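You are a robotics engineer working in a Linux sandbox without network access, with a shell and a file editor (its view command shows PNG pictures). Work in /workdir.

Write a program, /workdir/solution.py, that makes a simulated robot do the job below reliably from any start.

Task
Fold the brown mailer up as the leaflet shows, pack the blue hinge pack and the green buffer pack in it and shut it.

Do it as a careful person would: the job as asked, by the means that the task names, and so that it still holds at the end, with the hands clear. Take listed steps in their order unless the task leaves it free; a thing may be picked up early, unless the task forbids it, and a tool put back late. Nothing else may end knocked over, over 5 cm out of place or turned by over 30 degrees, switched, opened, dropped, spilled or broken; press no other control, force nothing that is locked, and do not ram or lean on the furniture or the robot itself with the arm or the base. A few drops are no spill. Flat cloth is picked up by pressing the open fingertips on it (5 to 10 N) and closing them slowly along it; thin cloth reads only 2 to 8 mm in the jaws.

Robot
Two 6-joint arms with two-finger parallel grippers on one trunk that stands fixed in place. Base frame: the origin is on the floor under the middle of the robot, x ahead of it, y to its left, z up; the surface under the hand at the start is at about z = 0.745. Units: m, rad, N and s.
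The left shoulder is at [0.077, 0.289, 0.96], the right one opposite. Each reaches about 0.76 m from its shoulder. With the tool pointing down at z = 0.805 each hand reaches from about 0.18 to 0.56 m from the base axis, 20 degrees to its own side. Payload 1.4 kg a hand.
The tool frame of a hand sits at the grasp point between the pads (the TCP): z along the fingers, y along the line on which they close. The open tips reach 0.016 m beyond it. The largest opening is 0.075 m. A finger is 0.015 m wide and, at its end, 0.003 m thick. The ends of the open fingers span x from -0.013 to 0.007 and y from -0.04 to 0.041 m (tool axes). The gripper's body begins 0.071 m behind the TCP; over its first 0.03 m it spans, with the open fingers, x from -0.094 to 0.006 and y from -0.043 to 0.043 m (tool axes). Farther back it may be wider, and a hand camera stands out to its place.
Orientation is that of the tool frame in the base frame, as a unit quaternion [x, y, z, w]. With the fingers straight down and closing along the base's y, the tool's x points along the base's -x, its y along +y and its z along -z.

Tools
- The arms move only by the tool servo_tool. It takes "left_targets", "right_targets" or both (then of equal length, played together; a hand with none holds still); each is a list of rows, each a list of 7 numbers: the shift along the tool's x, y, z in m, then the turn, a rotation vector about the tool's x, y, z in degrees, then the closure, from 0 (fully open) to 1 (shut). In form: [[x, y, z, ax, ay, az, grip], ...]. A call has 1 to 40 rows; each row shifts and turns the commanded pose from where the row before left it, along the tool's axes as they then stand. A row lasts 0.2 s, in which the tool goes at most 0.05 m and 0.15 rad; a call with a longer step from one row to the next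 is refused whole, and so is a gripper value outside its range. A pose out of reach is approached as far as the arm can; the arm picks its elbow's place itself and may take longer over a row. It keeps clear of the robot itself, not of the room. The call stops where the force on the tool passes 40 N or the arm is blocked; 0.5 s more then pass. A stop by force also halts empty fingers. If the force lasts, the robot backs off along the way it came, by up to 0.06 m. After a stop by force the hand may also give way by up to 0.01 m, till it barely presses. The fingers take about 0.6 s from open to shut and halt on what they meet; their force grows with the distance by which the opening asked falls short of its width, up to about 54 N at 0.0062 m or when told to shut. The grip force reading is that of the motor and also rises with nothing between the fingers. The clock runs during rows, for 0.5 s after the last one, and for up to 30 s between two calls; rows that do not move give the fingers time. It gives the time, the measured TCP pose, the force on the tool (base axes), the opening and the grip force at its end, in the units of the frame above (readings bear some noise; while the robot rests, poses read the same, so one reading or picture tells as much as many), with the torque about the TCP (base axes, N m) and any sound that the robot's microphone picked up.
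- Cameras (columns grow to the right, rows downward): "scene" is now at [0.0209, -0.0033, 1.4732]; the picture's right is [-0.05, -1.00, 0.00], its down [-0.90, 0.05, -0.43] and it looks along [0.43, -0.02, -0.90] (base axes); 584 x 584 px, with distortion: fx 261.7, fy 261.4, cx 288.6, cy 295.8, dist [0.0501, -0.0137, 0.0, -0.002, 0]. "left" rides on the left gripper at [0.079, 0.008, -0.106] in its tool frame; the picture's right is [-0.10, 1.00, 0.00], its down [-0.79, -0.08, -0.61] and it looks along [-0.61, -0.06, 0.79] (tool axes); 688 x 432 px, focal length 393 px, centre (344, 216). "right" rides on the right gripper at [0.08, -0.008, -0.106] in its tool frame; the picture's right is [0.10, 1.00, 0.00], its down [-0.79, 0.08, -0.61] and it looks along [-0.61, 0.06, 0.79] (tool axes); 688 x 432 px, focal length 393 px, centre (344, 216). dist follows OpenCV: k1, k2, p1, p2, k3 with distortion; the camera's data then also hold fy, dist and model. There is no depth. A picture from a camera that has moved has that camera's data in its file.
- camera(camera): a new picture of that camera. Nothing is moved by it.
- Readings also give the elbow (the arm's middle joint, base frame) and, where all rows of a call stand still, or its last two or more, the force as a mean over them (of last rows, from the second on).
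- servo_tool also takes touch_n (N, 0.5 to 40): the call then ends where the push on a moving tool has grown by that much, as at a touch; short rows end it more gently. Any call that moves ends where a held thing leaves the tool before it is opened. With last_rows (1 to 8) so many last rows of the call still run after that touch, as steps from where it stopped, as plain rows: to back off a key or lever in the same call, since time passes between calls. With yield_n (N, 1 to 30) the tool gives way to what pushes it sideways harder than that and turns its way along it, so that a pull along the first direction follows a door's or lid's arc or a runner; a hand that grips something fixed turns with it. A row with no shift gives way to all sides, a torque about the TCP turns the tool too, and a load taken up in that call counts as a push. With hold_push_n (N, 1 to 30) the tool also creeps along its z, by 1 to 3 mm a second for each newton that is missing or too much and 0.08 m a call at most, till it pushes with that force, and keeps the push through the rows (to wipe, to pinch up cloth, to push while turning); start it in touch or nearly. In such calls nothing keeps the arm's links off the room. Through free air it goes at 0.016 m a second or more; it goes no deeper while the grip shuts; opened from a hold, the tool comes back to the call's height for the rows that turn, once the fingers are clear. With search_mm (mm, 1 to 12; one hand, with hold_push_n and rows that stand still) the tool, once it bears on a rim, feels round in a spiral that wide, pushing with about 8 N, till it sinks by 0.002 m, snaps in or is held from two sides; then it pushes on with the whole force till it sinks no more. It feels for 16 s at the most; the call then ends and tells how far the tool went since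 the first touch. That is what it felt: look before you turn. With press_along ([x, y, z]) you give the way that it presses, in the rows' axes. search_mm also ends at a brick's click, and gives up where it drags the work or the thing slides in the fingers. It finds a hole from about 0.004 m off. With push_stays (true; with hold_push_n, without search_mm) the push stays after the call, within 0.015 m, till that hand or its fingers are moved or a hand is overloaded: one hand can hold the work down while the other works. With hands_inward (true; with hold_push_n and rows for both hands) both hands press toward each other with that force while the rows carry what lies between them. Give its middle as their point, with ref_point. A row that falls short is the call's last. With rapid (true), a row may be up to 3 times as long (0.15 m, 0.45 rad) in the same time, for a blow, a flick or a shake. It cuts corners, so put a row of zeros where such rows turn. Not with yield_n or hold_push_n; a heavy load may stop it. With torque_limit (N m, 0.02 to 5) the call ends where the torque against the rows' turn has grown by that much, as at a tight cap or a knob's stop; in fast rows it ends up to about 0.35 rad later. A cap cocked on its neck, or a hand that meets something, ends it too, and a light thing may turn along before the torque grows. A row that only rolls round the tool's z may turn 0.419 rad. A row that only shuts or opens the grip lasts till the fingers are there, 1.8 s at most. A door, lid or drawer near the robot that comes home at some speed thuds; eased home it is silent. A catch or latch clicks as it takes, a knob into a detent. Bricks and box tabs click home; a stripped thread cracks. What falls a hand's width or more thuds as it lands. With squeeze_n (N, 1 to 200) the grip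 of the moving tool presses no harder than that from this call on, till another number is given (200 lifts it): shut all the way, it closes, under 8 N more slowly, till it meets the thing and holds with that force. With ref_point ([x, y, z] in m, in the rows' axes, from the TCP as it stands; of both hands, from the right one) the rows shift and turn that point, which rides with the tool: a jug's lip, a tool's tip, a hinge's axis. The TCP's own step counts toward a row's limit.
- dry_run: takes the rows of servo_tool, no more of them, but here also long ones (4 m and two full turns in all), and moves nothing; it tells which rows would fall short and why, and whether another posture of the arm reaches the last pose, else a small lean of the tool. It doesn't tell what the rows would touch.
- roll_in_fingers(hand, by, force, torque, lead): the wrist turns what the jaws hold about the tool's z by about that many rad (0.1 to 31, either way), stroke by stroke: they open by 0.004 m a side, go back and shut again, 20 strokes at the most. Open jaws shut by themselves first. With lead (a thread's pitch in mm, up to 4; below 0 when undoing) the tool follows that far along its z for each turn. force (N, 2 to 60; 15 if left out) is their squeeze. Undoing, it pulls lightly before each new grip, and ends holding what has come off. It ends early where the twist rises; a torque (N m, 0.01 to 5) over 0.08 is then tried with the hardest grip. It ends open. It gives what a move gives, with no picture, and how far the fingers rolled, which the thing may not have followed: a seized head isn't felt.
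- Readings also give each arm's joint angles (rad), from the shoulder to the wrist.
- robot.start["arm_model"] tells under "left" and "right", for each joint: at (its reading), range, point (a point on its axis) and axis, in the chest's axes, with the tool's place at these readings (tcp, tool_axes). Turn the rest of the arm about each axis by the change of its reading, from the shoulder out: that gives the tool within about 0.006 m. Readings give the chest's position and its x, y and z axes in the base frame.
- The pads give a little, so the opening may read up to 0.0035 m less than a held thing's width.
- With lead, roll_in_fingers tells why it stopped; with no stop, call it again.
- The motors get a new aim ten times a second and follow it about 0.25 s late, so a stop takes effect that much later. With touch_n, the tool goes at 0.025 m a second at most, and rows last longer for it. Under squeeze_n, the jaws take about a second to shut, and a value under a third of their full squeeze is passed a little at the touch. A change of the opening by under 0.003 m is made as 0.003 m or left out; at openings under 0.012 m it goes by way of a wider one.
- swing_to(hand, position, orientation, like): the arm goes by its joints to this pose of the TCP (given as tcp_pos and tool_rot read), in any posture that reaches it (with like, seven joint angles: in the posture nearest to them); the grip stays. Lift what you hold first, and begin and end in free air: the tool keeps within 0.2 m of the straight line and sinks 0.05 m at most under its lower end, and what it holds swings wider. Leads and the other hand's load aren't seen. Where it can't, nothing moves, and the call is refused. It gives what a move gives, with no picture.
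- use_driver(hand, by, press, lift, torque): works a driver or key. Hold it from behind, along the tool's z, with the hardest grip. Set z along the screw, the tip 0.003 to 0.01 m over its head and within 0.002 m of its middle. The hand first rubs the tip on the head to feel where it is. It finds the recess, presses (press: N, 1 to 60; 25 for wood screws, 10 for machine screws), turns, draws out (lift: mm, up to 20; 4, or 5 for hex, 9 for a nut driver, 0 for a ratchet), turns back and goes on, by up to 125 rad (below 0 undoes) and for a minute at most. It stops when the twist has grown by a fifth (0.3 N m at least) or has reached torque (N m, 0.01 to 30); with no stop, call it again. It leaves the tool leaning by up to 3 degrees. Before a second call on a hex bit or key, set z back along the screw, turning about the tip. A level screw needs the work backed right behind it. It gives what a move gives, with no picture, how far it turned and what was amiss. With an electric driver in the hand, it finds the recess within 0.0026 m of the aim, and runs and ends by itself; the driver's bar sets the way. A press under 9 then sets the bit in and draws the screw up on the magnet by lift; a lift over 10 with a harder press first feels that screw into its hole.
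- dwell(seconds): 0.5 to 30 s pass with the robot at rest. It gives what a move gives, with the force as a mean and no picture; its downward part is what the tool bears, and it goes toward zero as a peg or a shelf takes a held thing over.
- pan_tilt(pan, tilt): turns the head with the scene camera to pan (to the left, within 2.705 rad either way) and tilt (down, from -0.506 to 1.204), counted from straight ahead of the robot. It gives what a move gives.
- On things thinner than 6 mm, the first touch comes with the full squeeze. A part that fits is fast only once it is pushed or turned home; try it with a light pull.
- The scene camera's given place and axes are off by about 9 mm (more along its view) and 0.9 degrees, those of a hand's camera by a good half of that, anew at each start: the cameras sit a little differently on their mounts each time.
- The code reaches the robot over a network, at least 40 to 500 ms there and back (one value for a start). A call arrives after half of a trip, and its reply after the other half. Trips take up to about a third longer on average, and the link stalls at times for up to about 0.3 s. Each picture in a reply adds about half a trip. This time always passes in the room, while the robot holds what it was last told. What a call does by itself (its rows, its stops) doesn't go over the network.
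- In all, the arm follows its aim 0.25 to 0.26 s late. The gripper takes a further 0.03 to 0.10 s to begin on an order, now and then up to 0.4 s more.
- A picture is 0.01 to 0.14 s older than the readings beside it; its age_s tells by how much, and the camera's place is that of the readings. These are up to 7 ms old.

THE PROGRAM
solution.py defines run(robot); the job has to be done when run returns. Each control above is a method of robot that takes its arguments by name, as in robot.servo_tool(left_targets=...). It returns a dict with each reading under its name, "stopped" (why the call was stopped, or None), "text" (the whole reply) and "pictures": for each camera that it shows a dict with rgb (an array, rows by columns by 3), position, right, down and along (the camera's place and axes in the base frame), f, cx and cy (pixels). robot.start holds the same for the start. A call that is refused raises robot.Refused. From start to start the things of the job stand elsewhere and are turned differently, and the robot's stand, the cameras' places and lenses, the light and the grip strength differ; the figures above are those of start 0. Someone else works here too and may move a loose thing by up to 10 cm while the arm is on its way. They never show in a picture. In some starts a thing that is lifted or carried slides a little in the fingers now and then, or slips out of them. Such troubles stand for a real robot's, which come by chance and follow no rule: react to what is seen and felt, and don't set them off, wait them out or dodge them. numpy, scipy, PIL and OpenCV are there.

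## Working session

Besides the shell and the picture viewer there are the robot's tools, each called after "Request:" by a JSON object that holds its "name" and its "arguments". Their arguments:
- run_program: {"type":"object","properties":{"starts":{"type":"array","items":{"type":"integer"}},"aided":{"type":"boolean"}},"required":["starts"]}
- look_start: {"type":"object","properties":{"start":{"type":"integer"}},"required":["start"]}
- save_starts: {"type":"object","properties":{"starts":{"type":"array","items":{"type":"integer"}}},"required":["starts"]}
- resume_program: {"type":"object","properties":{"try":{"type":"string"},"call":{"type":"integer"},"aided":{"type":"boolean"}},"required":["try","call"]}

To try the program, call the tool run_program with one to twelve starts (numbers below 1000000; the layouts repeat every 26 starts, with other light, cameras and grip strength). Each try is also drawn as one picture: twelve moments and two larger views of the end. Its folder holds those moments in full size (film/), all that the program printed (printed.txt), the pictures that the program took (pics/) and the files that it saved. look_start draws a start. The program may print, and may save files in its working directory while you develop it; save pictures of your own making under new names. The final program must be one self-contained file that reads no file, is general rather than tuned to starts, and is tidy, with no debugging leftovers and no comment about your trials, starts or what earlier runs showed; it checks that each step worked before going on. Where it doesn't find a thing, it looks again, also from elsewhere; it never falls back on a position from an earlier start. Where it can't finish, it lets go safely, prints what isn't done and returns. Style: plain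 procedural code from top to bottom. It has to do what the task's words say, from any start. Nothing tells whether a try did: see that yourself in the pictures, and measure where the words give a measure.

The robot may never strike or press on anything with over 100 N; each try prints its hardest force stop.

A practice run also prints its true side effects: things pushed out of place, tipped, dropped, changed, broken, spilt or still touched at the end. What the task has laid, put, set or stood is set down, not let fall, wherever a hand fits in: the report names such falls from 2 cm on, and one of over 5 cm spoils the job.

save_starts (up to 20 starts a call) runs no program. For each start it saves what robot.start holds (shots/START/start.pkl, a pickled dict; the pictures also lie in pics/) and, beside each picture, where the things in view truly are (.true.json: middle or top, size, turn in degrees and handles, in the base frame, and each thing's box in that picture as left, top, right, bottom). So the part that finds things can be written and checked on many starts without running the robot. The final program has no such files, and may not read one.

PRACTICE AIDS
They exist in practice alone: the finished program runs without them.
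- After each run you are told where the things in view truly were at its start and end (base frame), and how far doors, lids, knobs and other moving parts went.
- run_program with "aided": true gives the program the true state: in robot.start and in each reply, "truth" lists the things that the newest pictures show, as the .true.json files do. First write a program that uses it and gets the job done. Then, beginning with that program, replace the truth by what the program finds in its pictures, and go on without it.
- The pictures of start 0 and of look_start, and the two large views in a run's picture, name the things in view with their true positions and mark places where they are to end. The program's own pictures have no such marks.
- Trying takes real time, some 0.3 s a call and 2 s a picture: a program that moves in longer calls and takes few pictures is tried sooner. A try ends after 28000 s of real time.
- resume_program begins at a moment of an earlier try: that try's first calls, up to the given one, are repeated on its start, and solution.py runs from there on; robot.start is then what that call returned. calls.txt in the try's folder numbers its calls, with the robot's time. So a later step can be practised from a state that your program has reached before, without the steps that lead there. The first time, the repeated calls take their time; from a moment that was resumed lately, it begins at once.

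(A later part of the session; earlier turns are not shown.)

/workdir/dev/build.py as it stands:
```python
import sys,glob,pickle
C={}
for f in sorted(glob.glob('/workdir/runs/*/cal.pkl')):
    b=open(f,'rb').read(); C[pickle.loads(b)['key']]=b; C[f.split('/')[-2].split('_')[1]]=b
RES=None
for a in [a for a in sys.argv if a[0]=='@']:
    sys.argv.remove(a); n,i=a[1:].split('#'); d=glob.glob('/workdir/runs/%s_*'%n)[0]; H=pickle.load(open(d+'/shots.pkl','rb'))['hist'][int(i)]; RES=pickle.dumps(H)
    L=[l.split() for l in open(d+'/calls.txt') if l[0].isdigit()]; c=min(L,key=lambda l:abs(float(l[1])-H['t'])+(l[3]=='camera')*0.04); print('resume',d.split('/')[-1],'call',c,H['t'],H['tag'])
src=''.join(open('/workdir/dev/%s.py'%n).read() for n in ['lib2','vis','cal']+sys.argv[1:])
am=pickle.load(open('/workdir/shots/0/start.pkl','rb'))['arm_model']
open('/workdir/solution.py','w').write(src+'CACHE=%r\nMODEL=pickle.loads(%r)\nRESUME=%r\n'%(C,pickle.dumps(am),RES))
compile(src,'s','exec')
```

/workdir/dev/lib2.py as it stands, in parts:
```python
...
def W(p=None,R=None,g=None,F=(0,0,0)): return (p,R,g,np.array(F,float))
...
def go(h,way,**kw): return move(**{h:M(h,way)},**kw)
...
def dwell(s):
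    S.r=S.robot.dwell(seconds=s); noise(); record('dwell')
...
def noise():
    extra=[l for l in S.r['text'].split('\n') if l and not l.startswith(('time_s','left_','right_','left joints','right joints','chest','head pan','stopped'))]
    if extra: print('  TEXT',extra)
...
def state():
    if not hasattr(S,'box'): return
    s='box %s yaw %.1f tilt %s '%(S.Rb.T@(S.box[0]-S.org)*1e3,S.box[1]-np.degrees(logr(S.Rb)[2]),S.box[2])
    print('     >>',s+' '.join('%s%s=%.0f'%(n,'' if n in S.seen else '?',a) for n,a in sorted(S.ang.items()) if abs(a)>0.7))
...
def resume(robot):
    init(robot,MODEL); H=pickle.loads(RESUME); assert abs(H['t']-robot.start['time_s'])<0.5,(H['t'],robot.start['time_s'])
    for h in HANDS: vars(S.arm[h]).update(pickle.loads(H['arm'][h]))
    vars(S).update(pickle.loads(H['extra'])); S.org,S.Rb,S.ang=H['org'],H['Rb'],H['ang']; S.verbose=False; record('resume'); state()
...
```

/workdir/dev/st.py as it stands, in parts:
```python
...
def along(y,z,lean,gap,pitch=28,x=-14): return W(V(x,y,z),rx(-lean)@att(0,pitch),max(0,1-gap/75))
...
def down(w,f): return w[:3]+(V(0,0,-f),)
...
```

```bash
cd /workdir; dev/l.sh | cut -c1-200 | awk '/^== /{n=0} {n++; if(n<75) print}' | head -160
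```

```text
== /workdir/runs/048_start0
flick left (95 165) z0 2.1 err [-0.5 -1.6 5.2] | box=0 0 0 0 0
flick left (95 165) z0 -0.3 err [-1.2 17.3 1.2] | lbe=45
#19 ear free t=37 l at [97 148 91] err [2 3 -2] 0 F [-1 0 -2] op 75 | lbe=36
 RESYNC right [3.2 0.4]
 IK short left 0 [111.5 174.6 50.3] [0.2 2.2] [2.5 74.3 47.1 86.3 37.8 -19.7]
#24 in t=48 l at [112 136 24] err [1 0 0] 0 F [-1 0 -0] op 28 | box=0 0 1 0 0
#25 pinch t=49 l at [113 135 22] err [1 -1 -1] 0 F [-2 0 0] op 2 | box=-0 1 1 0 0
 IK short top left 6 [126.3 141.1 35.3] [0.2 2.4] [6.5 39. 130.2 -21.6 29.3 -116.3]
#26 top t=59 l at [121 137 45] err [-5 -5 10] 5 F [0 2 3] op 2 | B=140 F=6 box=88 -2 7 -1 6 lbe=-13 | B=142 F=4 box=-3 -3 6 -1 4
#28 tilted t=94 l at [83 141 53] err [3 0 7] 1 F [-2 1 2] op 2 | B=66 F=1 box=14 -2 11 5 6 lbe=15
#31 around t=101 r at [-90 30 32] err [0 0 -2] 0 F [-1 -1 1] op 75 | box=-1 0 11 0 6 rO=2
#32 closed t=103 r at [-85 31 37] err [5 1 3] 2 F [-2 -1 2] op 2 | F=39 box=0 0 10 0 6
#34 lowered t=105 l at [66 141 49] err [-2 0 0] 0 F [3 0 -2] op 2 | B=82 box=0 1 9 1 7 rO=0
#36 out t=107 l at [62 206 88] err [4 1 1] 0 F [0 0 -1] op 22 | B=79 lbe=6
#38 top t=115 r at [-73 30 36] err [10 -4 4] 3 F [-3 -3 2] op 2 | B=77 F=97 box=-9 -4 5 -3 4
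#39 back t=118 r at [-82 27 26] err [0 -3 -1] 0 F [1 0 -1] op 2 | F=58 box=-2 -3 1 0 0 | F=48 box=-2 -3 0 0 0
 RESYNC right [3.5 0.4] | box=0 0 0 0 0
#48 pressed t=141 r at [-40 42 35] err [-13 2 1] 2 F [-7 -2 6] op 0 | F=136 | lfe=-4 rfe=-4
 RESYNC right [3.6 0.4] | F=81 lfe=-1 rfe=-1
#59 ear t=181 l at [-32 82 25] err [3 6 0] 1 F [1 1 -1] op 0 | F=75 lfe=121
#62 free t=188 l at [-26 205 119] err [2 4 -1] 0 F [1 -1 -2] op 0 | lfe=68
#64 ear t=195 l at [36 79 24] err [-1 3 -3] 1 F [-2 2 2] op 0 | B=75 lbe=129
#67 free t=204 l at [34 201 123] err [0 1 1] 0 F [0 0 -1] op 0 | lbe=73
#75 ear t=229 r at [-33 -81 27] err [4 -5 -1] 1 F [2 -1 -0] op 0 | F=77 rfe=124
#78 free t=237 r at [-30 -200 128] err [1 -1 2] 1 F [0 0 -1] op 0 | rfe=70
#80 ear t=244 r at [38 -78 27] err [1 -2 -1] 0 F [-2 -1 1] op 0 | B=73 rbe=132
#83 free t=252 r at [35 -199 125] err [1 0 1] 0 F [0 0 -2] op 0 | rbe=74
flick left (0 248) z0 -0.3 err [-0.3 24.3 -1.9] | lI=14 lO=7 lT=14
#96 bent t=282 l at [0 197 67] err [0 20 1] 4 F [0 4 1] op 30 | lI=17 lO=0 lT=44
#98 free t=287 l at [1 260 77] err [1 1 2] 1 F [-1 -1 0] op 30 | lI=4 lT=21
#99 scoop t=291 l at [-16 207 26] err [-2 2 -3] 1 F [0 0 1] op 60
#100 pinch t=292 l at [-16 207 25] err [-2 2 -3] 1 F [1 1 1] op 2 | lO=5 lT=25
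#101 raised t=295 l at [-15 130 103] err [-1 10 -8] 2 F [0 3 -2] op 2 | F=72 box=0 2 0 0 0 lI=2 lO=72 lT=18 lbe=83 lfe=83
#103 lowered t=304 l at [-15 186 74] err [-1 0 -5] 1 F [1 -5 -3] op 2 | box=0 3 0 0 0 lI=0 lO=41 lT=11 lbe=73 lfe=68
#105 clear t=307 l at [-16 272 89] err [-2 2 -1] 0 F [1 0 0] op 0 | lI=2 lO=38 lT=16
#106 under t=310 l at [-14 203 45] err [0 -1 2] 0 F [1 0 0] op 0
#107 up t=314 l at [-13 92 67] err [1 1 5] 1 F [-3 2 1] op 59 | lI=16 lO=95 lT=45 lbe=106 lfe=106 | box=3 -2 0 0 0 lI=13 lT=43 lbe=103 lfe=104
#111 on ears t=328 r at [1 -94 73] err [1 -2 -0] 1 F [1 -1 8] op 75 | F=74 box=4 -4 0 0 0 lfe=102
#112 clamped t=330 r at [2 -100 56] err [2 -8 -12] 4 F [-2 -2 21] op 24 | F=89 box=4 -5 1 0 0 lO=90 lT=48 lW=-3 lbe=90 lfe=90 rbe=68 rfe=63
#113 level t=331 l at [-9 88 65] err [5 -1 10] 2 F [-2 2 2] op 56 | lI=18 lT=58
#114 roll t=333 l at [-5 86 54] err [9 -4 12] 3 F [-2 3 6] op 45 | F=87 box=4 -5 0 0 0 lI=41 lT=66 | lI=43
#118 roll t=352 l at [-5 88 23] err [9 -9 7] 3 F [-1 0 1] op 27 | B=86 F=85 box=4 -10 0 0 0 lI=70 lT=91 rbe=65
#119 roll t=353 l at [-6 91 22] err [8 -9 8] 3 F [0 -3 1] op 20 | box=4 -11 0 0 0 lI=88 lT=81
#120 roll t=355 l at [-6 95 22] err [8 -8 8] 2 F [-2 0 3] op 10 | box=4 -10 1 0 0 lI=109 lT=70
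#121 pinch t=355 l at [-4 95 23] err [10 -8 9] 2 F [-2 0 3] op 9 | box=4 -11 3 0 2 lI=112 lT=68
#122 upright t=357 l at [-4 91 23] err [10 -13 9] 4 F [0 2 4] op 9 | box=6 -13 1 0 0 lI=110 lT=70
#124 open t=363 l at [-8 97 19] err [6 -8 5] 2 F [-1 0 0] op 30 | box=3 -1 1 -1 0 lI=94 | B=84 F=82 box=0 0 65 -0 75 lI=63 lO=53 lT=45 lW=0 lbe=77 lfe=82
#129 seat t=376 l at [-37 119 27] err [-37 16 -45] 11 F [0 -1 -0] op 0 | B=80 box=24 -40 66 3 80 lbe=80
#131 up t=381 l at [1 103 131] err [1 0 1] 0 F [0 1 -2] op 0
 RESYNC left [5.1 0.6] | box=0 0 66 0 80
#136 wall t=391 l at [-15 111 39] err [-1 7 -6] 2 F [0 0 -1] op 0 | B=86 F=78 box=32 -29 67 -5 87 lO=39 lbe=82 lfe=73
 TEXT ["left hand out of reach approached as far as the arm can: row 2 (row 2: the arm would meet the robot's body; short by 0.01 m and 0.035 rad)"]
#137 held t=392 l at [-23 116 35] err [-9 11 -10] 3 F [1 0 0] op 0
#139 ear t=401 r at [-47 -64 42] err [-1 0 0] 0 F [2 1 -1] op 0 | box=34 -31 67 -3 86
#141 free t=413 r at [-27 -145 115] err [0 0 2] 0 F [-1 0 -2] op 0
#143 ear t=419 r at [41 -66 38] err [-6 -1 -4] 1 F [-2 -1 1] op 0 | B=88 box=41 -32 67 6 88
#145 free t=430 r at [27 -146 115] err [0 -1 2] 1 F [0 1 -2] op 0 | box=40 -32 67 6 87
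flick right (0 248) z0 29.8 err [0.3 2. -0.5] | B=91 box=49 12 67 10 91 lW=-4 lbe=87
#152 bent t=446 r at [1 -178 67] err [1 0 1] 0 F [0 -1 -2] op 29 | box=50 13 67 10 90 rO=2
#154 free t=450 r at [-1 -260 76] err [-1 -1 1] 0 F [-3 1 0] op 29 | B=89 box=50 12 67 10 89 lW=0 lbe=85
#155 scoop t=454 r at [-13 -208 29] err [1 -3 1] 1 F [2 -2 -1] op 60
#156 pinch t=456 r at [-16 -206 29] err [-2 -1 1] 0 F [-1 1 -1] op 0
flick right (0 248) z0 1.0 err [-0.7 1.1 2.] | box=53 10 67 11 89
#164 bent t=469 r at [-1 -179 66] err [-1 -2 -0] 0 F [2 0 -1] op 30
#166 free t=473 r at [-1 -260 78] err [-1 -1 2] 1 F [-2 1 0] op 30
#167 scoop t=477 r at [-12 -210 29] err [2 -5 0] 1 F [1 -2 -1] op 60
#168 pinch t=478 r at [-14 -207 28] err [0 -2 -1] 1 F [2 -1 -0] op 0 | box=52 11 67 11 89
flick right (0 248) z0 0.8 err [-1.8 0.6 3.5] | box=53 10 67 11 88
#176 bent t=491 r at [0 -180 65] err [0 -2 -1] 0 F [0 0 -1] op 30
#178 free t=496 r at [-1 -260 75] err [-1 -1 -0] 0 F [-4 1 0] op 30
#179 scoop t=499 r at [-13 -207 29] err [1 -2 0] 1 F [1 -1 -0] op 60
#180 pinch t=501 r at [-14 -205 29] err [0 0 0] 1 F [0 -2 -1] op 0
flick right (0 248) z0 1.0 err [4. 1.5 1.5] | box=55 9 67 12 88
== /workdir/runs/048_start2
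flick left (95 165) z0 0.3 err [0.8 19.9 -3.] | box=0 0 0 0 0 lbe=40
#12 ear free t=28 l at [97 145 94] err [2 1 1] 0 F [-1 0 -1] op 75 | lbe=33
#16 pinch t=39 l at [108 136 22] err [-1 0 -1] 0 F [-1 1 1] op 2 | box=0 0 1 0 0
#17 drag t=40 l at [46 137 24] err [2 1 0] 0 F [1 1 -2] op 2 | box=-63 2 1 0 0 lbe=35 | box=1 2 1 0 0 lbe=33
#19 in t=43 l at [114 136 26] err [2 0 2] 0 F [-4 0 1] op 29 | box=0 0 1 0 0
#20 pinch t=44 l at [113 136 25] err [2 0 2] 0 F [-1 0 0] op 2
 IK short top left 6 [133.8 141.1 35.3] [0.3 4.3] [6.7 38.2 134.6 -29.8 29.4 -116.3]
#21 top t=54 l at [128 135 46] err [-6 -6 11] 6 F [0 2 5] op 2 | B=140 F=5 box=101 -9 6 -1 5 lbe=-12 | B=142 box=2 -9 5 0 4
#23 tilted t=89 l at [85 140 53] err [5 -1 6] 1 F [-2 0 0] op 2 | B=66 F=1 box=11 -6 9 2 7 lbe=17
#26 around t=96 r at [-90 30 35] err [0 0 0] 0 F [-1 -1 1] op 75 | box=-1 0 9 -0 7
#27 closed t=98 r at [-86 30 38] err [4 0 3] 1 F [0 -1 1] op 2 | F=39 box=1 1 8 -0 6
#29 lowered t=100 l at [70 143 53] err [1 2 4] 0 F [1 2 1] op 2 | B=80 box=2 -0 8 -0 6
#31 out t=102 l at [59 205 88] err [1 0 1] 0 F [0 -1 -2] op 23 | box=2 -0 8 -0 7 lbe=6
#33 top t=110 r at [-70 34 37] err [9 1 5] 3 F [-2 -2 1] op 2 | B=78 F=98 box=-6 3 4 -3 3
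#34 back t=113 r at [-82 32 28] err [0 2 1] 0 F [-1 2 0] op 2 | F=58 box=2 2 0 -0 0 | F=48 | box=0 0 0 0 0
#42 pressed t=136 r at [-40 40 34] err [-13 0 1] 2 F [-8 -3 5] op 0 | F=136 | lfe=-3 rfe=-3 | F=81 lfe=-1 rfe=-1
#52 ear t=175 l at [-33 80 25] err [2 4 0] 1 F [1 1 -1] op 0 | F=76 lfe=123
#55 free t=183 l at [-28 199 124] err [1 1 1] 0 F [0 -1 -2] op 0 | lfe=69
#57 ear t=190 l at [34 77 26] err [-2 1 -0] 0 F [-2 1 1] op 0 | B=74 lbe=131
#60 free t=198 l at [33 198 126] err [0 0 1] 0 F [-1 -1 -1] op 0 | lbe=74
#68 ear t=224 r at [-36 -79 27] err [1 -3 -0] 1 F [2 0 -1] op 0 | rfe=127
#71 free t=232 r at [-32 -197 125] err [0 0 0] 0 F [0 0 -2] op 0 | rfe=72
#73 ear t=239 r at [37 -76 28] err [-1 1 -0] 0 F [-2 -1 0] op 0 | rbe=131
#76 free t=247 r at [32 -196 126] err [0 1 1] 0 F [0 1 -2] op 0 | rbe=74
flick left (0 248) z0 0.1 err [0.8 24.3 -0.] | lI=14 lO=8 lT=14
#89 bent t=278 l at [1 198 67] err [1 20 1] 5 F [-1 4 2] op 30 | lI=18 lO=0 lT=44
#91 free t=282 l at [0 260 77] err [0 1 2] 0 F [0 0 -1] op 30 | lI=5 lT=21
#92 scoop t=286 l at [-14 204 31] err [0 0 2] 0 F [1 1 -2] op 60
#93 pinch t=287 l at [-14 206 28] err [0 2 -0] 1 F [1 2 1] op 2 | lO=7 lT=24
#94 raised t=291 l at [-13 129 104] err [1 9 -7] 2 F [0 3 -4] op 2 | F=72 box=-0 2 0 0 0 lI=3 lO=72 lT=17 lbe=83 lfe=83
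#96 lowered t=299 l at [-14 185 74] err [0 -1 -5] 1 F [1 -6 -4] op 2 | box=-0 2 1 0 0 lI=1 lO=41 lT=10 lbe=74 lfe=69
#98 clear t=302 l at [-16 270 88] err [-2 0 -2] 0 F [-1 -1 -0] op 0 | box=-0 2 0 0 0 lI=4 lO=38 lT=16
#99 under t=304 l at [-15 204 45] err [-1 0 1] 0 F [1 0 -1] op 0
#100 up t=308 l at [-13 91 69] err [1 0 7] 1 F [-1 3 -0] op 59 | lI=16 lO=94 lT=44 lbe=105 lfe=105 | box=3 -2 0 0 0 lI=14 lT=42 lbe=102 lfe=102
#104 on ears t=322 r at [1 -92 74] err [1 0 1] 1 F [1 -1 8] op 74 | F=75 box=4 -4 0 0 0
#105 clamped t=325 r at [-2 -96 59] err [-2 -4 -9] 4 F [0 0 23] op 24 | F=92 box=4 -4 1 1 0 lO=90 lT=46 lbe=90 lfe=90 rbe=71 rfe=68
#106 level t=326 l at [-9 88 66] err [5 -1 10] 2 F [-1 1 0] op 56 | lT=62
#107 roll t=328 l at [-9 84 58] err [5 -5 16] 3 F [-3 4 7] op 47 | box=4 -4 0 1 0 lI=30 lT=70 | lI=34 lT=73 rfe=70
#111 roll t=347 l at [-7 85 26] err [7 -12 10] 3 F [-2 1 3] op 29 | B=86 F=86 box=5 -12 0 1 0 lI=59 lT=98
#112 roll t=348 l at [-6 87 27] err [8 -13 13] 4 F [-1 0 2] op 21 | box=6 -12 0 1 0 lI=77 lT=88
#113 roll t=349 l at [-3 88 28] err [11 -15 14] 4 F [-2 3 6] op 17 | box=8 -13 0 1 0 lI=88 lT=81
#114 pinch t=350 l at [-3 88 28] err [11 -15 14] 4 F [-2 3 5] op 17
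#115 upright t=352 l at [-2 90 28] err [12 -15 14] 4 F [-2 1 6] op 9 | box=9 -16 0 0 0 lI=111 lT=69
#117 open t=358 l at [-5 92 24] err [9 -13 10] 4 F [1 0 2] op 30 | box=7 -6 0 0 0 lI=92 | B=84 F=82 box=0 0 66 0 78 lI=62 lO=53 lT=48 lbe=79 lfe=82
#122 seat t=371 l at [-38 122 31] err [-38 18 -41] 11 F [0 0 0] op 0 | B=86 box=14 -26 67 2 86 lbe=84
#124 up t=376 l at [0 102 132] err [0 -1 2] 0 F [-1 0 -0] op 0 | box=0 0 67 -0 86
 TEXT ["left hand out of reach approached as far as the arm can: row 19 (row 19: the arm would meet the robot's body; short by 0.004 m and 0.0 rad)"]
#128 wall t=386 l at [-11 105 52] err [3 1 7] 1 F [0 1 1] op 0 | box=15 -45 67 2 87 lO=49 lfe=79
 TEXT ["left hand out of reach approached as far as the arm can: row 1 (row 1: the arm would meet the robot's body; short by 0.011 m and 0.035 rad)"]
#129 held t=386 l at [-13 108 47] err [1 4 2] 1 F [0 2 1] op 0
#131 ear t=396 r at [-48 -62 42] err [-1 2 0] 0 F [2 1 -1] op 0 | box=20 -46 67 3 87
#133 free t=407 r at [-26 -143 114] err [0 2 1] 0 F [-1 0 -1] op 0
#135 ear t=413 r at [44 -63 40] err [-2 1 -2] 1 F [-2 -1 0] op 0 | box=45 -45 67 8 87
#137 free t=424 r at [28 -143 114] err [1 2 2] 1 F [0 2 -1] op 0
flick right (0 248) z0 31.9 err [-2.9 4.5 -2.6] | box=49 -10 67 9 87
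#144 bent t=440 r at [11 -180 73] err [11 -3 7] 3 F [2 -2 2] op 30 | B=88 box=55 1 73 8 90 lbe=86 rI=2 rO=2 rT=2
#146 free t=445 r at [0 -256 76] err [0 2 1] 0 F [-3 1 -0] op 30 | B=85 box=50 -8 67 10 85 lbe=83 rT=0
#147 scoop t=449 r at [-14 -204 29] err [0 0 0] 0 F [2 -1 -0] op 60
#148 pinch t=450 r at [-15 -203 29] err [-1 2 0] 0 F [0 -1 -1] op 0
flick right (0 248) z0 28.9 err [0.5 5.2 0.3] | B=87 F=80 box=63 26 67 5 87
#156 bent t=466 r at [1 -174 66] err [1 3 -0] 1 F [3 -1 -1] op 30 | box=64 30 67 5 87
#158 free t=470 r at [-1 -258 74] err [-1 1 -1] 0 F [1 0 -1] op 30 | B=84 box=52 7 67 10 84 rI=0 rO=0
#159 scoop t=474 r at [-14 -205 28] err [0 0 -0] 0 F [1 -1 -1] op 60
#160 pinch t=475 r at [-14 -204 30] err [0 1 1] 0 F [2 0 -0] op 0
flick right (0 248) z0 28.6 err [1. 5.2 0.8] | B=86 box=63 42 67 6 86
#168 bent t=491 r at [1 -175 66] err [1 3 0] 1 F [2 0 -1] op 30 | box=63 42 67 7 86
#170 free t=495 r at [2 -258 76] err [2 1 1] 0 F [3 0 0] op 30 | box=61 40 67 7 85
#171 scoop t=499 r at [-13 -206 29] err [1 -1 0] 0 F [2 -3 -1] op 60
#172 pinch t=500 r at [-14 -204 29] err [0 1 1] 0 F [1 -1 -1] op 0
flick right (0 248) z0 1.6 err [1.2 3. 3.7] | B=82 box=58 67 66 6 82 lbe=80
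#180 bent t=514 r at [0 -175 67] err [0 2 1] 0 F [2 0 0] op 30
#182 free t=518 r at [2 -257 78] err [2 2 3] 0 F [0 0 -0] op 30
#183 scoop t=522 r at [-14 -203 29] err [0 2 1] 0 F [1 -2 -0] op 60
== /workdir/runs/048_start5
coarse 0.553569014074571 280 80 0.0
left [-0.8 -0.3 0.2 -1.2 1.7 1.8 0.1 -0.2 -0. -0.5 -0.2 -0.1 -3.1 6.6 2.2 -0.4 0.1 0.1]
right [1.4 0.1 -0.6 -4.4 0.1 -1.7 -0.2 -0.1 -0.1 -0.2 -0.5 0. -5.6 5.3 3.6 -0.3 -0.1 -0.3]
blank [302.9 80.3 744.4] 1.21 true (array([0.3 0.1 0.7]) 0.0 0) rms 1.00 tips [1.2 -0.2 -1.2 0.6 1.1 0.3 -1.1 0.2] 20
scene True 282 286
flick right (95 165) z0 -1.0 err [-2.1 -20.4 -3.] | box=0 0 0 0 0 rbe=40
#56 ear free t=108 r at [96 -144 94] err [1 0 1] 0 F [-1 0 -0] op 75 | rbe=34
#60 in t=118 r at [113 -136 26] err [2 0 2] 1 F [-2 0 1] op 28 | box=0 0 1 0 0
#61 pinch t=119 r at [112 -137 24] err [1 0 1] 0 F [-1 0 0] op 2 | box=-1 1 1 0 0
#62 top t=129 r at [146 -137 43] err [-6 4 7] 4 F [0 -1 4] op 2 | B=140 F=5 box=106 4 6 1 5 rbe=-15 | B=142 box=-10 4 5 1 4
#64 tilted t=164 r at [84 -140 52] err [4 1 6] 1 F [-2 -1 0] op 2 | B=66 F=1 box=11 3 12 -4 7 rbe=15
```

```bash
cd /workdir; sed -i "s|d=glob.glob('/workdir/runs/%s_\*'%n)\[0\]|d=glob.glob('/workdir/runs/%s*'%n)[0]|" dev/build.py; dev/l.sh 'on ears' | cut -c1-200 | awk '/^== /{n=0; p=($0 ~ /start[57]/)} {n++; if(p && n<(($0 ~ /x/)?60:60)) print}' | head -90
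cat > dev/e17.py <<E
def main(robot):
    resume(robot); h='left'
    go(h,W(g=1),squeeze_n=14,tag='pinch')
    for f in (4,8,12,16,20,25,30): go(h,down(along(104.5,14,0,0),f),v=4,tag='push %d'%f)
    dwell(2); state()
    go(h,along(104.5,10,0,0),v=4,tag='relax'); go(h,W(g=0.8),tag='open'); dwell(2); state()
E
python3 dev/build.py st lid e17 @048_start2#113
```

```text
== /workdir/runs/048_start5
#147 on ears t=413 l at [-1 93 73] err [-1 1 0] 1 F [0 2 10] op 74 | box=2 6 0 0 0 rT=36 rfe=101
#148 clamped t=416 l at [-4 99 56] err [-4 7 -12] 4 F [1 0 22] op 24 | F=92 box=2 6 1 0 0 lbe=72 lfe=66 rO=90 rT=42 rbe=90 rfe=90
#149 level t=417 r at [-11 -86 64] err [3 3 9] 2 F [0 -2 1] op 56 | rT=58
#150 roll t=418 r at [-9 -80 59] err [5 9 17] 3 F [-4 -6 8] op 47 | box=2 6 0 0 0 rI=28 rT=69 | rI=31 rT=73
#154 roll t=439 r at [-8 -84 24] err [6 12 9] 3 F [-1 0 1] op 26 | B=86 F=85 box=3 12 0 -1 0 rI=65 rT=95
#155 roll t=440 r at [-10 -88 24] err [4 12 10] 3 F [2 2 1] op 21 | box=1 10 1 0 0 rI=78 rT=88
#156 roll t=441 r at [-9 -91 25] err [5 12 11] 3 F [-2 -1 4] op 9 | box=3 13 6 0 3 rI=110 rT=71
#157 pinch t=442 r at [-8 -91 25] err [6 12 11] 3 F [-1 -1 4] op 9 | box=3 13 5 0 3
#158 upright t=443 r at [-8 -90 25] err [6 15 11] 4 F [-1 -2 4] op 9 | box=3 13 0 0 0 rI=108
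#160 open t=450 r at [-13 -97 17] err [1 8 3] 2 F [-1 -1 2] op 30 | rI=106 rT=73
 RESYNC right [2.9 1.] | box=0 0 0 0 0
 TEXT ['heard: click click']
#166 seat t=466 r at [-2 -105 68] err [-2 -2 -4] 1 F [-2 -2 24] op 0 | F=87 rI=91 rT=90
#168 up t=471 r at [0 -104 129] err [0 -1 -1] 1 F [-1 -2 -0] op 0 | B=88 rT=88
#172 wall t=482 r at [-13 -104 42] err [1 0 -3] 0 F [1 0 1] op 9 | box=0 -2 0 0 0
#173 held t=484 r at [-15 -106 40] err [-1 -2 -5] 1 F [2 0 16] op 9 | box=0 -2 1 0 0
#175 ear t=492 l at [-44 68 44] err [3 3 2] 1 F [2 0 0] op 0 | lfe=154
#177 free t=504 l at [-26 146 114] err [1 1 1] 0 F [1 -1 -0] op 0 | lfe=92
#179 ear t=510 l at [40 68 38] err [-6 4 -4] 1 F [-2 1 1] op 0 | lbe=152
#181 free t=522 l at [27 147 115] err [1 2 2] 0 F [0 0 -2] op 0 | lbe=91
flick left (0 248) z0 0.5 err [2.3 24.6 0.5] | box=1 -3 0 0 0 lI=14 lO=9 lT=14
#188 bent t=537 l at [2 192 66] err [2 15 0] 3 F [3 3 0] op 29 | lI=16 lT=37
#190 free t=542 l at [-2 262 76] err [-2 3 0] 1 F [2 0 -1] op 29 | box=1 -3 1 0 0 lI=4 lO=0 lT=18
#191 scoop t=545 l at [-11 209 34] err [3 4 5] 1 F [1 4 1] op 60
#192 pinch t=547 l at [-11 210 32] err [3 5 4] 1 F [2 2 0] op 2 | lO=8 lT=22
#193 raised t=551 l at [-11 128 110] err [3 8 -1] 2 F [-2 3 -2] op 2 | box=1 -1 3 0 2 lO=72 lT=16
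#195 lowered t=559 l at [-12 189 78] err [2 3 -1] 1 F [-2 -1 -0] op 2 | box=1 0 3 0 1 lI=1 lO=38 lT=12
#197 clear t=562 l at [-16 271 89] err [-2 1 -1] 1 F [-1 -2 1] op 0 | box=1 0 2 0 1
#198 under t=565 l at [-16 207 43] err [-2 3 -0] 0 F [1 2 -1] op 0 | box=1 0 1 0 1
#199 up t=569 l at [-12 95 67] err [2 4 4] 1 F [2 3 1] op 59 | box=1 0 1 0 0 lI=15 lO=90 lT=55
#200 level t=570 l at [-10 92 62] err [4 2 6] 1 F [-1 2 1] op 56 | lT=68
#201 roll t=572 l at [-8 92 50] err [6 2 8] 2 F [-1 2 3] op 47 | box=1 -1 0 0 0 lT=92 | lI=13 lT=94
#203 roll t=585 l at [-7 98 21] err [7 1 6] 1 F [0 0 2] op 27 | box=2 -1 1 0 0 lI=60 lT=99
 STOP stopped in row 1 (left hand): the held thing left the tool; the commanded pose is now the measured one
#204 roll t=587 l at [-5 102 22] err [0 0 0] 0 F [0 1 2] op 17 | box=3 -2 1 -1 0 lI=91 lT=78 lfe=90
#205 roll t=589 l at [-5 103 21] err [9 0 7] 2 F [-2 1 5] op 10 | box=3 -3 0 -1 0 lI=109 lT=69
#206 pinch t=590 l at [-6 104 21] err [8 1 7] 2 F [-2 2 6] op 9 | box=3 -4 0 -1 0 lT=71
#207 upright t=592 l at [-4 100 21] err [10 -4 7] 3 F [-1 5 6] op 9 | box=3 -8 0 -1 0 lI=106 lT=74
#209 open t=598 l at [-10 101 16] err [4 -3 2] 1 F [0 0 1] op 30 | lI=102 lT=78
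 RESYNC right [16.4 10.9] | box=0 0 0 0 0 lI=100
 TEXT ['heard: click click']
#219 seat t=621 l at [-9 101 65] err [-9 -2 -7] 2 F [0 0 22] op 0 | F=89 lI=86 lT=95
#221 up t=627 l at [-1 102 131] err [-1 -2 1] 1 F [0 1 -1] op 0
#225 wall t=638 r at [-13 -103 49] err [1 2 4] 0 F [-1 1 0] op 9 | box=-1 -1 1 0 0
#226 held t=640 r at [-15 -105 47] err [-1 0 2] 0 F [0 -2 15] op 9 | box=-1 -1 0 0 0
#228 centred t=644 r at [-13 -101 48] err [1 4 3] 0 F [1 2 -0] op 9 | box=-4 1 1 0 0
#236 at pack t=659 l at [-64 408 6] err [-2 -1 -1] 0 F [0 0 2] op 75 | box=0 0 0 -0 0
#237 grip t=661 l at [-65 408 4] err [-2 0 -3] 0 F [0 0 0] op 54
#238 over t=668 l at [-4 37 22] err [-8 1 -8] 2 F [1 0 -1] op 54
#239 set t=669 l at [-2 37 8] err [-6 1 -0] 1 F [0 1 4] op 54
blue hinge pack (array([-22.8 29.8 13.6]) 88.0 0)
 TEXT ["right hand out of reach approached as far as the arm can: row 14 (row 14: the arm would meet the robot's body; short by 0.012 m and 0.0 rad)"]
 TEXT ["right hand out of reach approached as far as the arm can: row 1 (row 1: the arm would meet the robot's body; short by 0.009 m and 0.0 rad)"]
#246 at pack t=682 r at [-109 -203 47] err [0 2 40] 0 F [0 0 1] op 75
#247 grip t=688 r at [-108 -203 46] err [1 2 39] 0 F [0 -1 -1] op 0
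#248 over t=692 r at [6 -35 73] err [2 3 43] 0 F [-1 0 1] op 0
#249 set t=694 r at [6 -35 52] err [2 3 43] 0 F [0 0 1] op 0
 RESYNC right [37.6 0.6]
== /workdir/runs/048_start7
#140 on ears t=390 l at [6 93 78] err [6 1 5] 1 F [3 1 9] op 73 | F=74 box=-1 44 1 -5 0
 TEXT ['stops so far: 1 the hardest at 40 N']
#141 clamped t=393 l at [-2 101 58] err [-2 9 -10] 7 F [2 1 27] op 24 | B=83 F=92 box=-1 44 2 -5 1 lbe=70 lfe=56 rfe=89
 TEXT ['stops so far: 1 the hardest at 40 N']
#142 level t=394 r at [-8 -85 64] err [6 4 9] 2 F [0 0 0] op 56 | rO=89 rbe=90
 TEXT ['stops so far: 1 the hardest at 40 N']
#143 roll t=396 r at [4 -81 64] err [18 9 22] 5 F [-3 -6 9] op 47 | box=6 47 0 -1 0 lfe=59 rI=7 rT=30
 TEXT ['stops so far: 1 the hardest at 40 N']
 TEXT ['stops so far: 1 the hardest at 40 N']
 TEXT ['stops so far: 1 the hardest at 40 N']
 RESYNC left [3.5 0.5]
 TEXT ['stops so far: 1 the hardest at 40 N']
 TEXT ['stops so far: 1 the hardest at 40 N']
#148 roll t=417 r at [21 -52 70] err [35 44 55] 13 F [-8 -3 17] op 29 | F=86 box=17 72 0 1 0 lfe=62
 TEXT ['stops so far: 1 the hardest at 40 N']
#149 roll t=418 r at [20 -48 72] err [34 52 58] 15 F [-3 1 14] op 21 | F=84 rT=26
 TEXT ['stops so far: 1 the hardest at 40 N']
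#150 roll t=419 r at [22 -44 74] err [36 59 60] 15 F [-7 -1 17] op 10
 TEXT ['stops so far: 1 the hardest at 40 N']
#151 pinch t=420 r at [20 -80 52] err [34 23 38] 9 F [2 -2 8] op 0 | B=81 F=81 box=19 81 1 1 0 rI=20 rO=42 rT=47 rbe=78 rfe=77
 TEXT ['stops so far: 1 the hardest at 40 N']
#152 upright t=422 r at [-8 -105 18] err [6 0 4] 1 F [1 -2 2] op 0 | box=9 87 1 -2 0 rO=8 rT=75 rbe=74 rfe=70
 TEXT ['stops so far: 1 the hardest at 40 N']
 TEXT ['stops so far: 1 the hardest at 40 N']
#154 open t=428 r at [-9 -104 18] err [5 0 4] 1 F [-1 -2 2] op 30 | box=9 89 0 -2 0 rI=16 rO=22 rT=80
 TEXT ['stops so far: 1 the hardest at 40 N']
 TEXT ['stops so far: 1 the hardest at 40 N'] | F=78 box=0 0 0 0 0 rI=8 rO=31 rT=43
 TEXT ['stops so far: 1 the hardest at 40 N']
 TEXT ['stops so far: 1 the hardest at 40 N']
#159 seat t=442 r at [-54 -133 4] err [-54 -30 -68] 15 F [2 2 4] op 0 | F=71 box=-9 -12 3 -1 1 rO=1 rfe=43
resume 048_start2 call ['114', '349.2', 's', 'servo_tool'] 349.2 roll
```

Request:
{"name": "resume_program", "arguments": {"try": "048_start2", "call": 114, "aided": true}}

```text
start 2: the program ran to its end; ended at 365 s after 12 calls; force stops 0; side effects: spares mailer left side is still touched; spares mailer left inner is still touched; picture: runs/049_start2/film.png
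truly, at the start (base frame, m): brown mailer middle [0.375, -0.025, 0.746], turned -90.0 degrees; blue hinge pack middle [0.44, 0.312, 0.755], turned 83.0 degrees; brown mailer inside top [0.379, -0.025, 0.748], turned -90.0 degrees; green buffer pack middle [0.389, -0.379, 0.754], turned -79.0 degrees; brown mailer left front ear middle [0.276, 0.11, 0.746], turned to -0.0 degrees (shut 90.0, open 0.0); brown mailer right front ear middle [0.276, -0.16, 0.746], turned to -0.0 degrees (shut 90.0, open 0.0); brown mailer front wall middle [0.275, -0.025, 0.746], turned to 0.0 degrees (shut 90.0, open 0.0); brown mailer left outer wall middle [0.375, 0.117, 0.746], turned to 0.0 degrees (shut 90.0, open 0.0); brown mailer right outer wall middle [0.375, -0.167, 0.746], turned to 0.0 degrees (shut 90.0, open 0.0); brown mailer right wall top middle [0.375, -0.205, 0.746], turned to 0.0 degrees (shut 90.0, open 0.0); brown mailer left wall top middle [0.375, 0.155, 0.746], turned to 0.0 degrees (shut 90.0, open 0.0); brown mailer right inner wall middle [0.375, -0.242, 0.746], turned to 0.0 degrees (shut 90.0, open 0.0); brown mailer left inner wall middle [0.375, 0.192, 0.746], turned to 0.0 degrees (shut 90.0, open 0.0); brown mailer right back ear middle [0.474, -0.16, 0.746], turned to 0.0 degrees (shut 90.0, open 0.0); brown mailer left back ear middle [0.474, 0.11, 0.746], turned to 0.0 degrees (shut 90.0, open 0.0); brown mailer back wall middle [0.476, -0.025, 0.746], turned to -0.0 degrees (shut 90.0, open 0.0)
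truly, at the end (base frame, m): brown mailer middle [0.409, -0.039, 0.747], turned -91.0 degrees; blue hinge pack middle [0.439, 0.318, 0.755], turned 84.0 degrees; brown mailer inside top [0.413, -0.039, 0.748], turned -91.0 degrees; green buffer pack middle [0.389, -0.379, 0.754], turned -79.0 degrees; brown mailer left inner wall middle [0.41, 0.058, 0.783], turned to 93.5 degrees (shut 90.0, open 0.0); brown mailer left outer wall middle [0.41, 0.07, 0.781], turned to 89.2 degrees (shut 90.0, open 0.0); brown mailer left front ear middle [0.372, 0.067, 0.781], turned to 89.5 degrees (shut 90.0, open 0.0); brown mailer left wall top middle [0.41, 0.067, 0.815], turned to 77.0 degrees (shut 90.0, open 0.0); brown mailer left back ear middle [0.449, 0.066, 0.781], turned to 89.5 degrees (shut 90.0, open 0.0); brown mailer front wall middle [0.34, -0.038, 0.78], turned to 85.8 degrees (shut 90.0, open 0.0); brown mailer back wall middle [0.478, -0.04, 0.781], turned to 85.8 degrees (shut 90.0, open 0.0); brown mailer left lid wing middle [0.487, 0.083, 0.88], turned to 0.0 degrees (shut 90.0, open 0.0); brown mailer lid middle [0.485, -0.04, 0.879], turned to -0.2 degrees (shut 90.0, open 0.0); brown mailer right front ear middle [0.367, -0.153, 0.781], turned to 69.9 degrees (shut 90.0, open 0.0); brown mailer right back ear middle [0.448, -0.154, 0.781], turned to 70.9 degrees (shut 90.0, open 0.0); brown mailer tuck flap middle [0.493, -0.04, 0.974], turned to -0.0 degrees (shut 90.0, open 0.0)
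truly, parts that move: brown mailer left front ear turns from 90 (shut) to 0 (open) degrees: -0 at the start, -3.3 to 123.2 on the way, 89.5 at the end; brown mailer right front ear turns from 90 (shut) to 0 (open) degrees: -0 at the start, -3.3 to 127 on the way, 69.9 at the end; brown mailer front wall turns from 90 (shut) to 0 (open) degrees: 0 at the start, 0 to 136.9 on the way, 85.8 at the end; brown mailer left outer wall turns from 90 (shut) to 0 (open) degrees: 0 at the start, -0.3 to 94.4 on the way, 89.2 at the end; brown mailer right outer wall turns from 90 (shut) to 0 (open) degrees: 0 at the start, 0 to 1.2 on the way, 0.2 at the end; brown mailer right wall top turns from 90 (shut) to 0 (open) degrees: 0 at the start, 0 to 0.6 on the way, 0.5 at the end; brown mailer left wall top turns from 90 (shut) to 0 (open) degrees: 0 at the start, -0.3 to 97.7 on the way, 77 at the end; brown mailer right inner wall turns from 90 (shut) to 0 (open) degrees: 0 at the start, 0 to 0.4 on the way, 0.4 at the end
```

```bash
cd /workdir; sed -i "s/'chest','head pan','stopped'/'chest','head pan','stopped','stops so far'/" dev/lib2.py; R=048 dev/l.sh | grep -v 'stops so far' | cut -c1-200 | awk '/^== /{n=0; p=($0 ~ /start7/)} {n++; if(p && n<60) print}'; dev/l.sh
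```

```text
== /workdir/runs/048_start7
 IK short right 0 [95. -133.8 157.6] [0.2 2.2] [13.7 66.2 18.3 86.3 69. 18.1]
flick right (95 165) z0 -0.4 err [1. 1.2 4.7] | box=0 0 0 0 0
flick right (95 165) z0 -0.7 err [0.4 0.8 6.]
flick right (95 165) z0 -0.4 err [-3.7 -1.3 -0.9]
flick right (95 165) z0 -0.7 err [-1.5 -15.6 -6.4] | rbe=44
#33 ear free t=61 r at [96 -145 96] err [0 0 4] 0 F [-3 0 -1] op 75 | rbe=37
#37 pinch t=72 r at [106 -136 22] err [-2 0 -1] 0 F [-3 1 2] op 2 | box=0 0 1 0 0 rbe=34
#38 drag t=75 r at [8 -137 23] err [0 -1 -0] 0 F [2 -1 -0] op 2 | box=-98 0 1 0 0 | box=3 0 0 -1 0
#40 in t=77 r at [112 -137 24] err [1 0 0] 0 F [-3 -1 1] op 28 | box=0 0 0 0 0
#41 pinch t=78 r at [111 -137 23] err [0 -1 -0] 0 F [-2 0 -0] op 2 | box=0 0 1 0 0
#42 top t=88 r at [125 -137 44] err [-6 4 8] 4 F [0 0 6] op 2 | B=141 F=4 box=95 6 6 1 4 rbe=-14 | B=143 box=-2 6 4 1 3
#44 tilted t=124 r at [82 -141 52] err [3 0 5] 2 F [-1 -1 1] op 2 | B=66 F=1 box=11 4 10 -2 7 rbe=17
#47 around t=132 l at [-91 -30 34] err [-1 0 -1] 0 F [-1 1 1] op 75 | box=-1 1 10 0 7
#48 closed t=133 l at [-86 -30 38] err [4 0 3] 2 F [-2 1 1] op 2 | F=37 box=1 0 10 0 8
#50 lowered t=135 r at [66 -143 51] err [-3 -2 2] 1 F [1 -1 0] op 2 | B=82 box=1 1 11 -1 8
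#52 out t=138 r at [57 -208 87] err [-1 -3 0] 0 F [0 0 -1] op 22 | B=79 box=1 0 10 0 8 rbe=5
#54 top t=146 l at [-69 -32 36] err [11 1 4] 3 F [-2 1 2] op 2 | B=77 F=97 box=-3 1 6 2 5
#55 back t=149 l at [-82 -29 27] err [1 1 0] 0 F [2 -2 -1] op 2 | F=56 box=1 1 2 -1 2 | F=48 box=1 1 0 -1 0 | box=0 0 0 0 0
#63 pressed t=172 l at [-41 -39 33] err [-13 1 0] 2 F [-8 1 5] op 0 | F=136 box=1 0 0 0 0 | lfe=-3 rfe=-3 | F=81 lfe=-1 rfe=-1
#73 ear t=212 l at [-32 80 24] err [3 4 -1] 1 F [0 2 -1] op 0 | F=77 box=0 -1 0 0 0 lfe=122
#76 free t=220 l at [-31 200 123] err [0 1 1] 0 F [0 -1 -2] op 0 | lfe=69
#78 ear t=227 l at [38 79 27] err [1 2 -0] 0 F [-2 1 1] op 0 | B=74 lbe=130
#81 free t=236 l at [33 201 125] err [1 1 1] 0 F [-1 -1 -0] op 0 | lbe=74
 RESYNC right [3.7 0.4]
#90 ear t=263 r at [-35 -78 27] err [2 -2 -0] 1 F [2 0 -1] op 0 | box=-0 1 0 0 0 rfe=124
#93 free t=270 r at [-30 -196 129] err [0 1 3] 0 F [-1 0 -1] op 0 | rfe=70
#95 ear t=278 r at [36 -76 30] err [-3 0 1] 0 F [-2 -1 2] op 0 | rbe=130
#98 free t=286 r at [32 -196 130] err [0 1 3] 0 F [0 0 -1] op 0 | rbe=74
 RESYNC right [3.6 0.5]
flick right (0 248) z0 -0.3 err [-0.6 2.8 1.8] | box=0 0 0 0 0
#112 bent t=319 r at [0 -176 65] err [0 1 -1] 0 F [0 0 -1] op 29
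#114 free t=324 r at [2 -258 75] err [2 1 -0] 0 F [-1 0 -1] op 29
#115 scoop t=328 r at [-15 -202 28] err [-1 2 -0] 0 F [0 0 -1] op 60 | box=1 1 0 0 0
#116 pinch t=329 r at [-16 -203 26] err [-2 2 -2] 1 F [-1 0 1] op 0
flick right (0 248) z0 -2.2 err [2. -24.2 -2.] | rI=14 rO=6 rT=15
#124 bent t=343 r at [1 -200 63] err [1 -23 -3] 5 F [0 -5 2] op 30 | rI=19 rO=0 rT=39
#126 free t=348 r at [3 -257 76] err [3 2 1] 0 F [3 -1 0] op 30 | rI=5 rT=17
#127 scoop t=352 r at [-14 -202 27] err [0 3 -1] 0 F [0 0 1] op 60
#128 pinch t=353 r at [-15 -204 25] err [-1 1 -4] 1 F [1 0 -0] op 2 | rI=7 rO=7 rT=21
#129 raised t=357 r at [-13 -127 101] err [1 -7 -9] 2 F [0 -2 -5] op 2 | F=72 box=0 0 1 0 0 rI=4 rO=72 rT=15 rbe=83 rfe=83
#131 lowered t=366 r at [-15 -182 72] err [-1 4 -6] 1 F [0 4 -3] op 2 | box=0 -1 1 0 0 rI=2 rO=41 rT=9 rbe=74 rfe=70
 STOP stopped in row 1 (left hand): the force on the tool passed its limit at 40 N (the readings are from after the stop); the commanded pose is now the measured one
#133 clear t=368 r at [-16 -270 88] err [-2 0 -2] 0 F [-1 0 1] op 0 | box=0 -1 0 0 0 rI=4 rO=38 rT=14
#134 under t=371 r at [-14 -203 44] err [0 1 1] 0 F [2 -1 -1] op 0
#135 up t=375 r at [-10 -91 67] err [4 0 4] 1 F [0 -2 -0] op 59 | B=72 box=-1 42 0 -5 0 rI=9 rO=82 rT=24 rbe=87 rfe=87
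 RESYNC left [23.5 11.5]
#140 on ears t=390 l at [6 93 78] err [6 1 5] 1 F [3 1 9] op 73 | F=74 box=-1 44 1 -5 0
#141 clamped t=393 l at [-2 101 58] err [-2 9 -10] 7 F [2 1 27] op 24 | B=83 F=92 box=-1 44 2 -5 1 lbe=70 lfe=56 rfe=89
#142 level t=394 r at [-8 -85 64] err [6 4 9] 2 F [0 0 0] op 56 | rO=89 rbe=90
#143 roll t=396 r at [4 -81 64] err [18 9 22] 5 F [-3 -6 9] op 47 | box=6 47 0 -1 0 lfe=59 rI=7 rT=30
 RESYNC left [3.5 0.5]
#148 roll t=417 r at [21 -52 70] err [35 44 55] 13 F [-8 -3 17] op 29 | F=86 box=17 72 0 1 0 lfe=62
#149 roll t=418 r at [20 -48 72] err [34 52 58] 15 F [-3 1 14] op 21 | F=84 rT=26
#150 roll t=419 r at [22 -44 74] err [36 59 60] 15 F [-7 -1 17] op 10
#151 pinch t=420 r at [20 -80 52] err [34 23 38] 9 F [2 -2 8] op 0 | B=81 F=81 box=19 81 1 1 0 rI=20 rO=42 rT=47 rbe=78 rfe=77
#152 upright t=422 r at [-8 -105 18] err [6 0 4] 1 F [1 -2 2] op 0 | box=9 87 1 -2 0 rO=8 rT=75 rbe=74 rfe=70
#154 open t=428 r at [-9 -104 18] err [5 0 4] 1 F [-1 -2 2] op 30 | box=9 89 0 -2 0 rI=16 rO=22 rT=80
#159 seat t=442 r at [-54 -133 4] err [-54 -30 -68] 15 F [2 2 4] op 0 | F=71 box=-9 -12 3 -1 1 rO=1 rfe=43
== /workdir/runs/049_start2
#1 pinch t=350 l at [-4 88 28] err [10 -15 14] 4 F [-2 2 4] op 17
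#2 push 4 t=351 l at [-5 89 26] err [9 -15 12] 4 F [-1 -1 12] op 17
#3 push 8 t=352 l at [-6 89 26] err [8 -15 12] 4 F [-3 0 14] op 17
#4 push 12 t=353 l at [-6 89 26] err [8 -15 12] 4 F [-1 0 19] op 17
#5 push 16 t=354 l at [-9 91 24] err [5 -14 10] 4 F [-1 1 21] op 17 | lI=90
#6 push 20 t=355 l at [-10 91 22] err [4 -14 8] 4 F [-1 -1 23] op 17
#7 push 25 t=356 l at [-13 92 16] err [1 -12 2] 3 F [-1 -1 25] op 18 | lT=79
#8 push 30 t=357 l at [-14 91 14] err [0 -13 -0] 4 F [1 0 27] op 18
#10 relax t=361 l at [-2 90 23] err [12 -14 13] 4 F [0 -1 1] op 17 | box=8 -12 0 0 0 lI=93
#11 open t=362 l at [-3 90 23] err [11 -15 13] 4 F [0 0 0] op 17 | box=8 -12 1 0 0 lT=77
```

```bash
cd /workdir; cat > dev/e17.py <<E
def main(robot):
    resume(robot); h='left'
    go(h,W(g=1),tag='pinch'); dwell(1); state()
    go(h,along(104.5,28,0,0),v=4,w=2,tag='upright')
    go(h,W(g=1),squeeze_n=18,tag='light')
    for f in (8,16,20,25,30): go(h,down(along(104.5,22-f/3,0,0),f),v=4,tag='push %d'%f)
    dwell(2); state()
    go(h,along(104.5,12,0,0),v=4,tag='relax'); go(h,W(g=0.7),squeeze_n=200,tag='open'); dwell(2); state()
E
python3 dev/build.py st lid e17 @048_start2#113
```

```text
resume 048_start2 call ['114', '349.2', 's', 'servo_tool'] 349.2 roll
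```

Request:
{"name": "resume_program", "arguments": {"try": "048_start2", "call": 114, "aided": true}}

```text
start 2: the program ran to its end; ended at 367 s after 13 calls; force stops 1, the hardest at 40 N; side effects: spares mailer is still touched; picture: runs/050_start2/film.png
truly, at the start (base frame, m): brown mailer middle [0.375, -0.025, 0.746], turned -90.0 degrees; blue hinge pack middle [0.44, 0.312, 0.755], turned 83.0 degrees; brown mailer inside top [0.379, -0.025, 0.748], turned -90.0 degrees; green buffer pack middle [0.389, -0.379, 0.754], turned -79.0 degrees; brown mailer left front ear middle [0.276, 0.11, 0.746], turned to -0.0 degrees (shut 90.0, open 0.0); brown mailer right front ear middle [0.276, -0.16, 0.746], turned to -0.0 degrees (shut 90.0, open 0.0); brown mailer front wall middle [0.275, -0.025, 0.746], turned to 0.0 degrees (shut 90.0, open 0.0); brown mailer left outer wall middle [0.375, 0.117, 0.746], turned to 0.0 degrees (shut 90.0, open 0.0); brown mailer right outer wall middle [0.375, -0.167, 0.746], turned to 0.0 degrees (shut 90.0, open 0.0); brown mailer right wall top middle [0.375, -0.205, 0.746], turned to 0.0 degrees (shut 90.0, open 0.0); brown mailer left wall top middle [0.375, 0.155, 0.746], turned to 0.0 degrees (shut 90.0, open 0.0); brown mailer right inner wall middle [0.375, -0.242, 0.746], turned to 0.0 degrees (shut 90.0, open 0.0); brown mailer left inner wall middle [0.375, 0.192, 0.746], turned to 0.0 degrees (shut 90.0, open 0.0); brown mailer right back ear middle [0.474, -0.16, 0.746], turned to 0.0 degrees (shut 90.0, open 0.0); brown mailer left back ear middle [0.474, 0.11, 0.746], turned to 0.0 degrees (shut 90.0, open 0.0); brown mailer back wall middle [0.476, -0.025, 0.746], turned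 to -0.0 degrees (shut 90.0, open 0.0)
truly, at the end (base frame, m): brown mailer middle [0.393, -0.027, 0.746], turned -91.0 degrees; blue hinge pack middle [0.439, 0.318, 0.755], turned 84.0 degrees; brown mailer inside top [0.397, -0.027, 0.748], turned -91.0 degrees; green buffer pack middle [0.389, -0.379, 0.754], turned -79.0 degrees; brown mailer left front ear middle [0.358, 0.079, 0.781], turned to 89.6 degrees (shut 90.0, open 0.0); brown mailer left outer wall middle [0.396, 0.082, 0.781], turned to 89.6 degrees (shut 90.0, open 0.0); brown mailer left inner wall middle [0.395, 0.075, 0.782], turned to 97.2 degrees (shut 90.0, open 0.0); brown mailer left wall top middle [0.396, 0.078, 0.815], turned to 82.1 degrees (shut 90.0, open 0.0); brown mailer front wall middle [0.325, -0.025, 0.78], turned to 87.5 degrees (shut 90.0, open 0.0); brown mailer back wall middle [0.461, -0.028, 0.781], turned to 87.8 degrees (shut 90.0, open 0.0); brown mailer left lid wing middle [0.468, 0.094, 0.88], turned to 0.0 degrees (shut 90.0, open 0.0); brown mailer lid middle [0.465, -0.028, 0.879], turned to -0.0 degrees (shut 90.0, open 0.0); brown mailer right front ear middle [0.351, -0.141, 0.78], turned to 69.9 degrees (shut 90.0, open 0.0); brown mailer right back ear middle [0.43, -0.142, 0.78], turned to 70.9 degrees (shut 90.0, open 0.0); brown mailer right outer wall middle [0.39, -0.169, 0.747], turned to 0.0 degrees (shut 90.0, open 0.0); brown mailer tuck flap middle [0.469, -0.028, 0.975], turned to -0.0 degrees (shut 90.0, open 0.0)
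truly, parts that move: brown mailer left front ear turns from 90 (shut) to 0 (open) degrees: -0 at the start, -0 to 89.6 on the way, 89.6 at the end; brown mailer right front ear turns from 90 (shut) to 0 (open) degrees: -0 at the start, -0 to 69.9 on the way, 69.9 at the end; brown mailer front wall turns from 90 (shut) to 0 (open) degrees: 0 at the start, 0 to 87.5 on the way, 87.5 at the end; brown mailer left outer wall turns from 90 (shut) to 0 (open) degrees: 0 at the start, 0 to 90 on the way, 89.6 at the end; brown mailer right outer wall turns from 90 (shut) to 0 (open) degrees: 0 at the start, 0 to 0.4 on the way, 0 at the end; brown mailer right wall top turns from 90 (shut) to 0 (open) degrees: 0 at the start, 0 to 0 on the way, 0 at the end; brown mailer left wall top turns from 90 (shut) to 0 (open) degrees: 0 at the start, 0 to 82.6 on the way, 82.1 at the end; brown mailer right inner wall turns from 90 (shut) to 0 (open) degrees: 0 at the start, 0 to 0 on the way, 0 at the end
```

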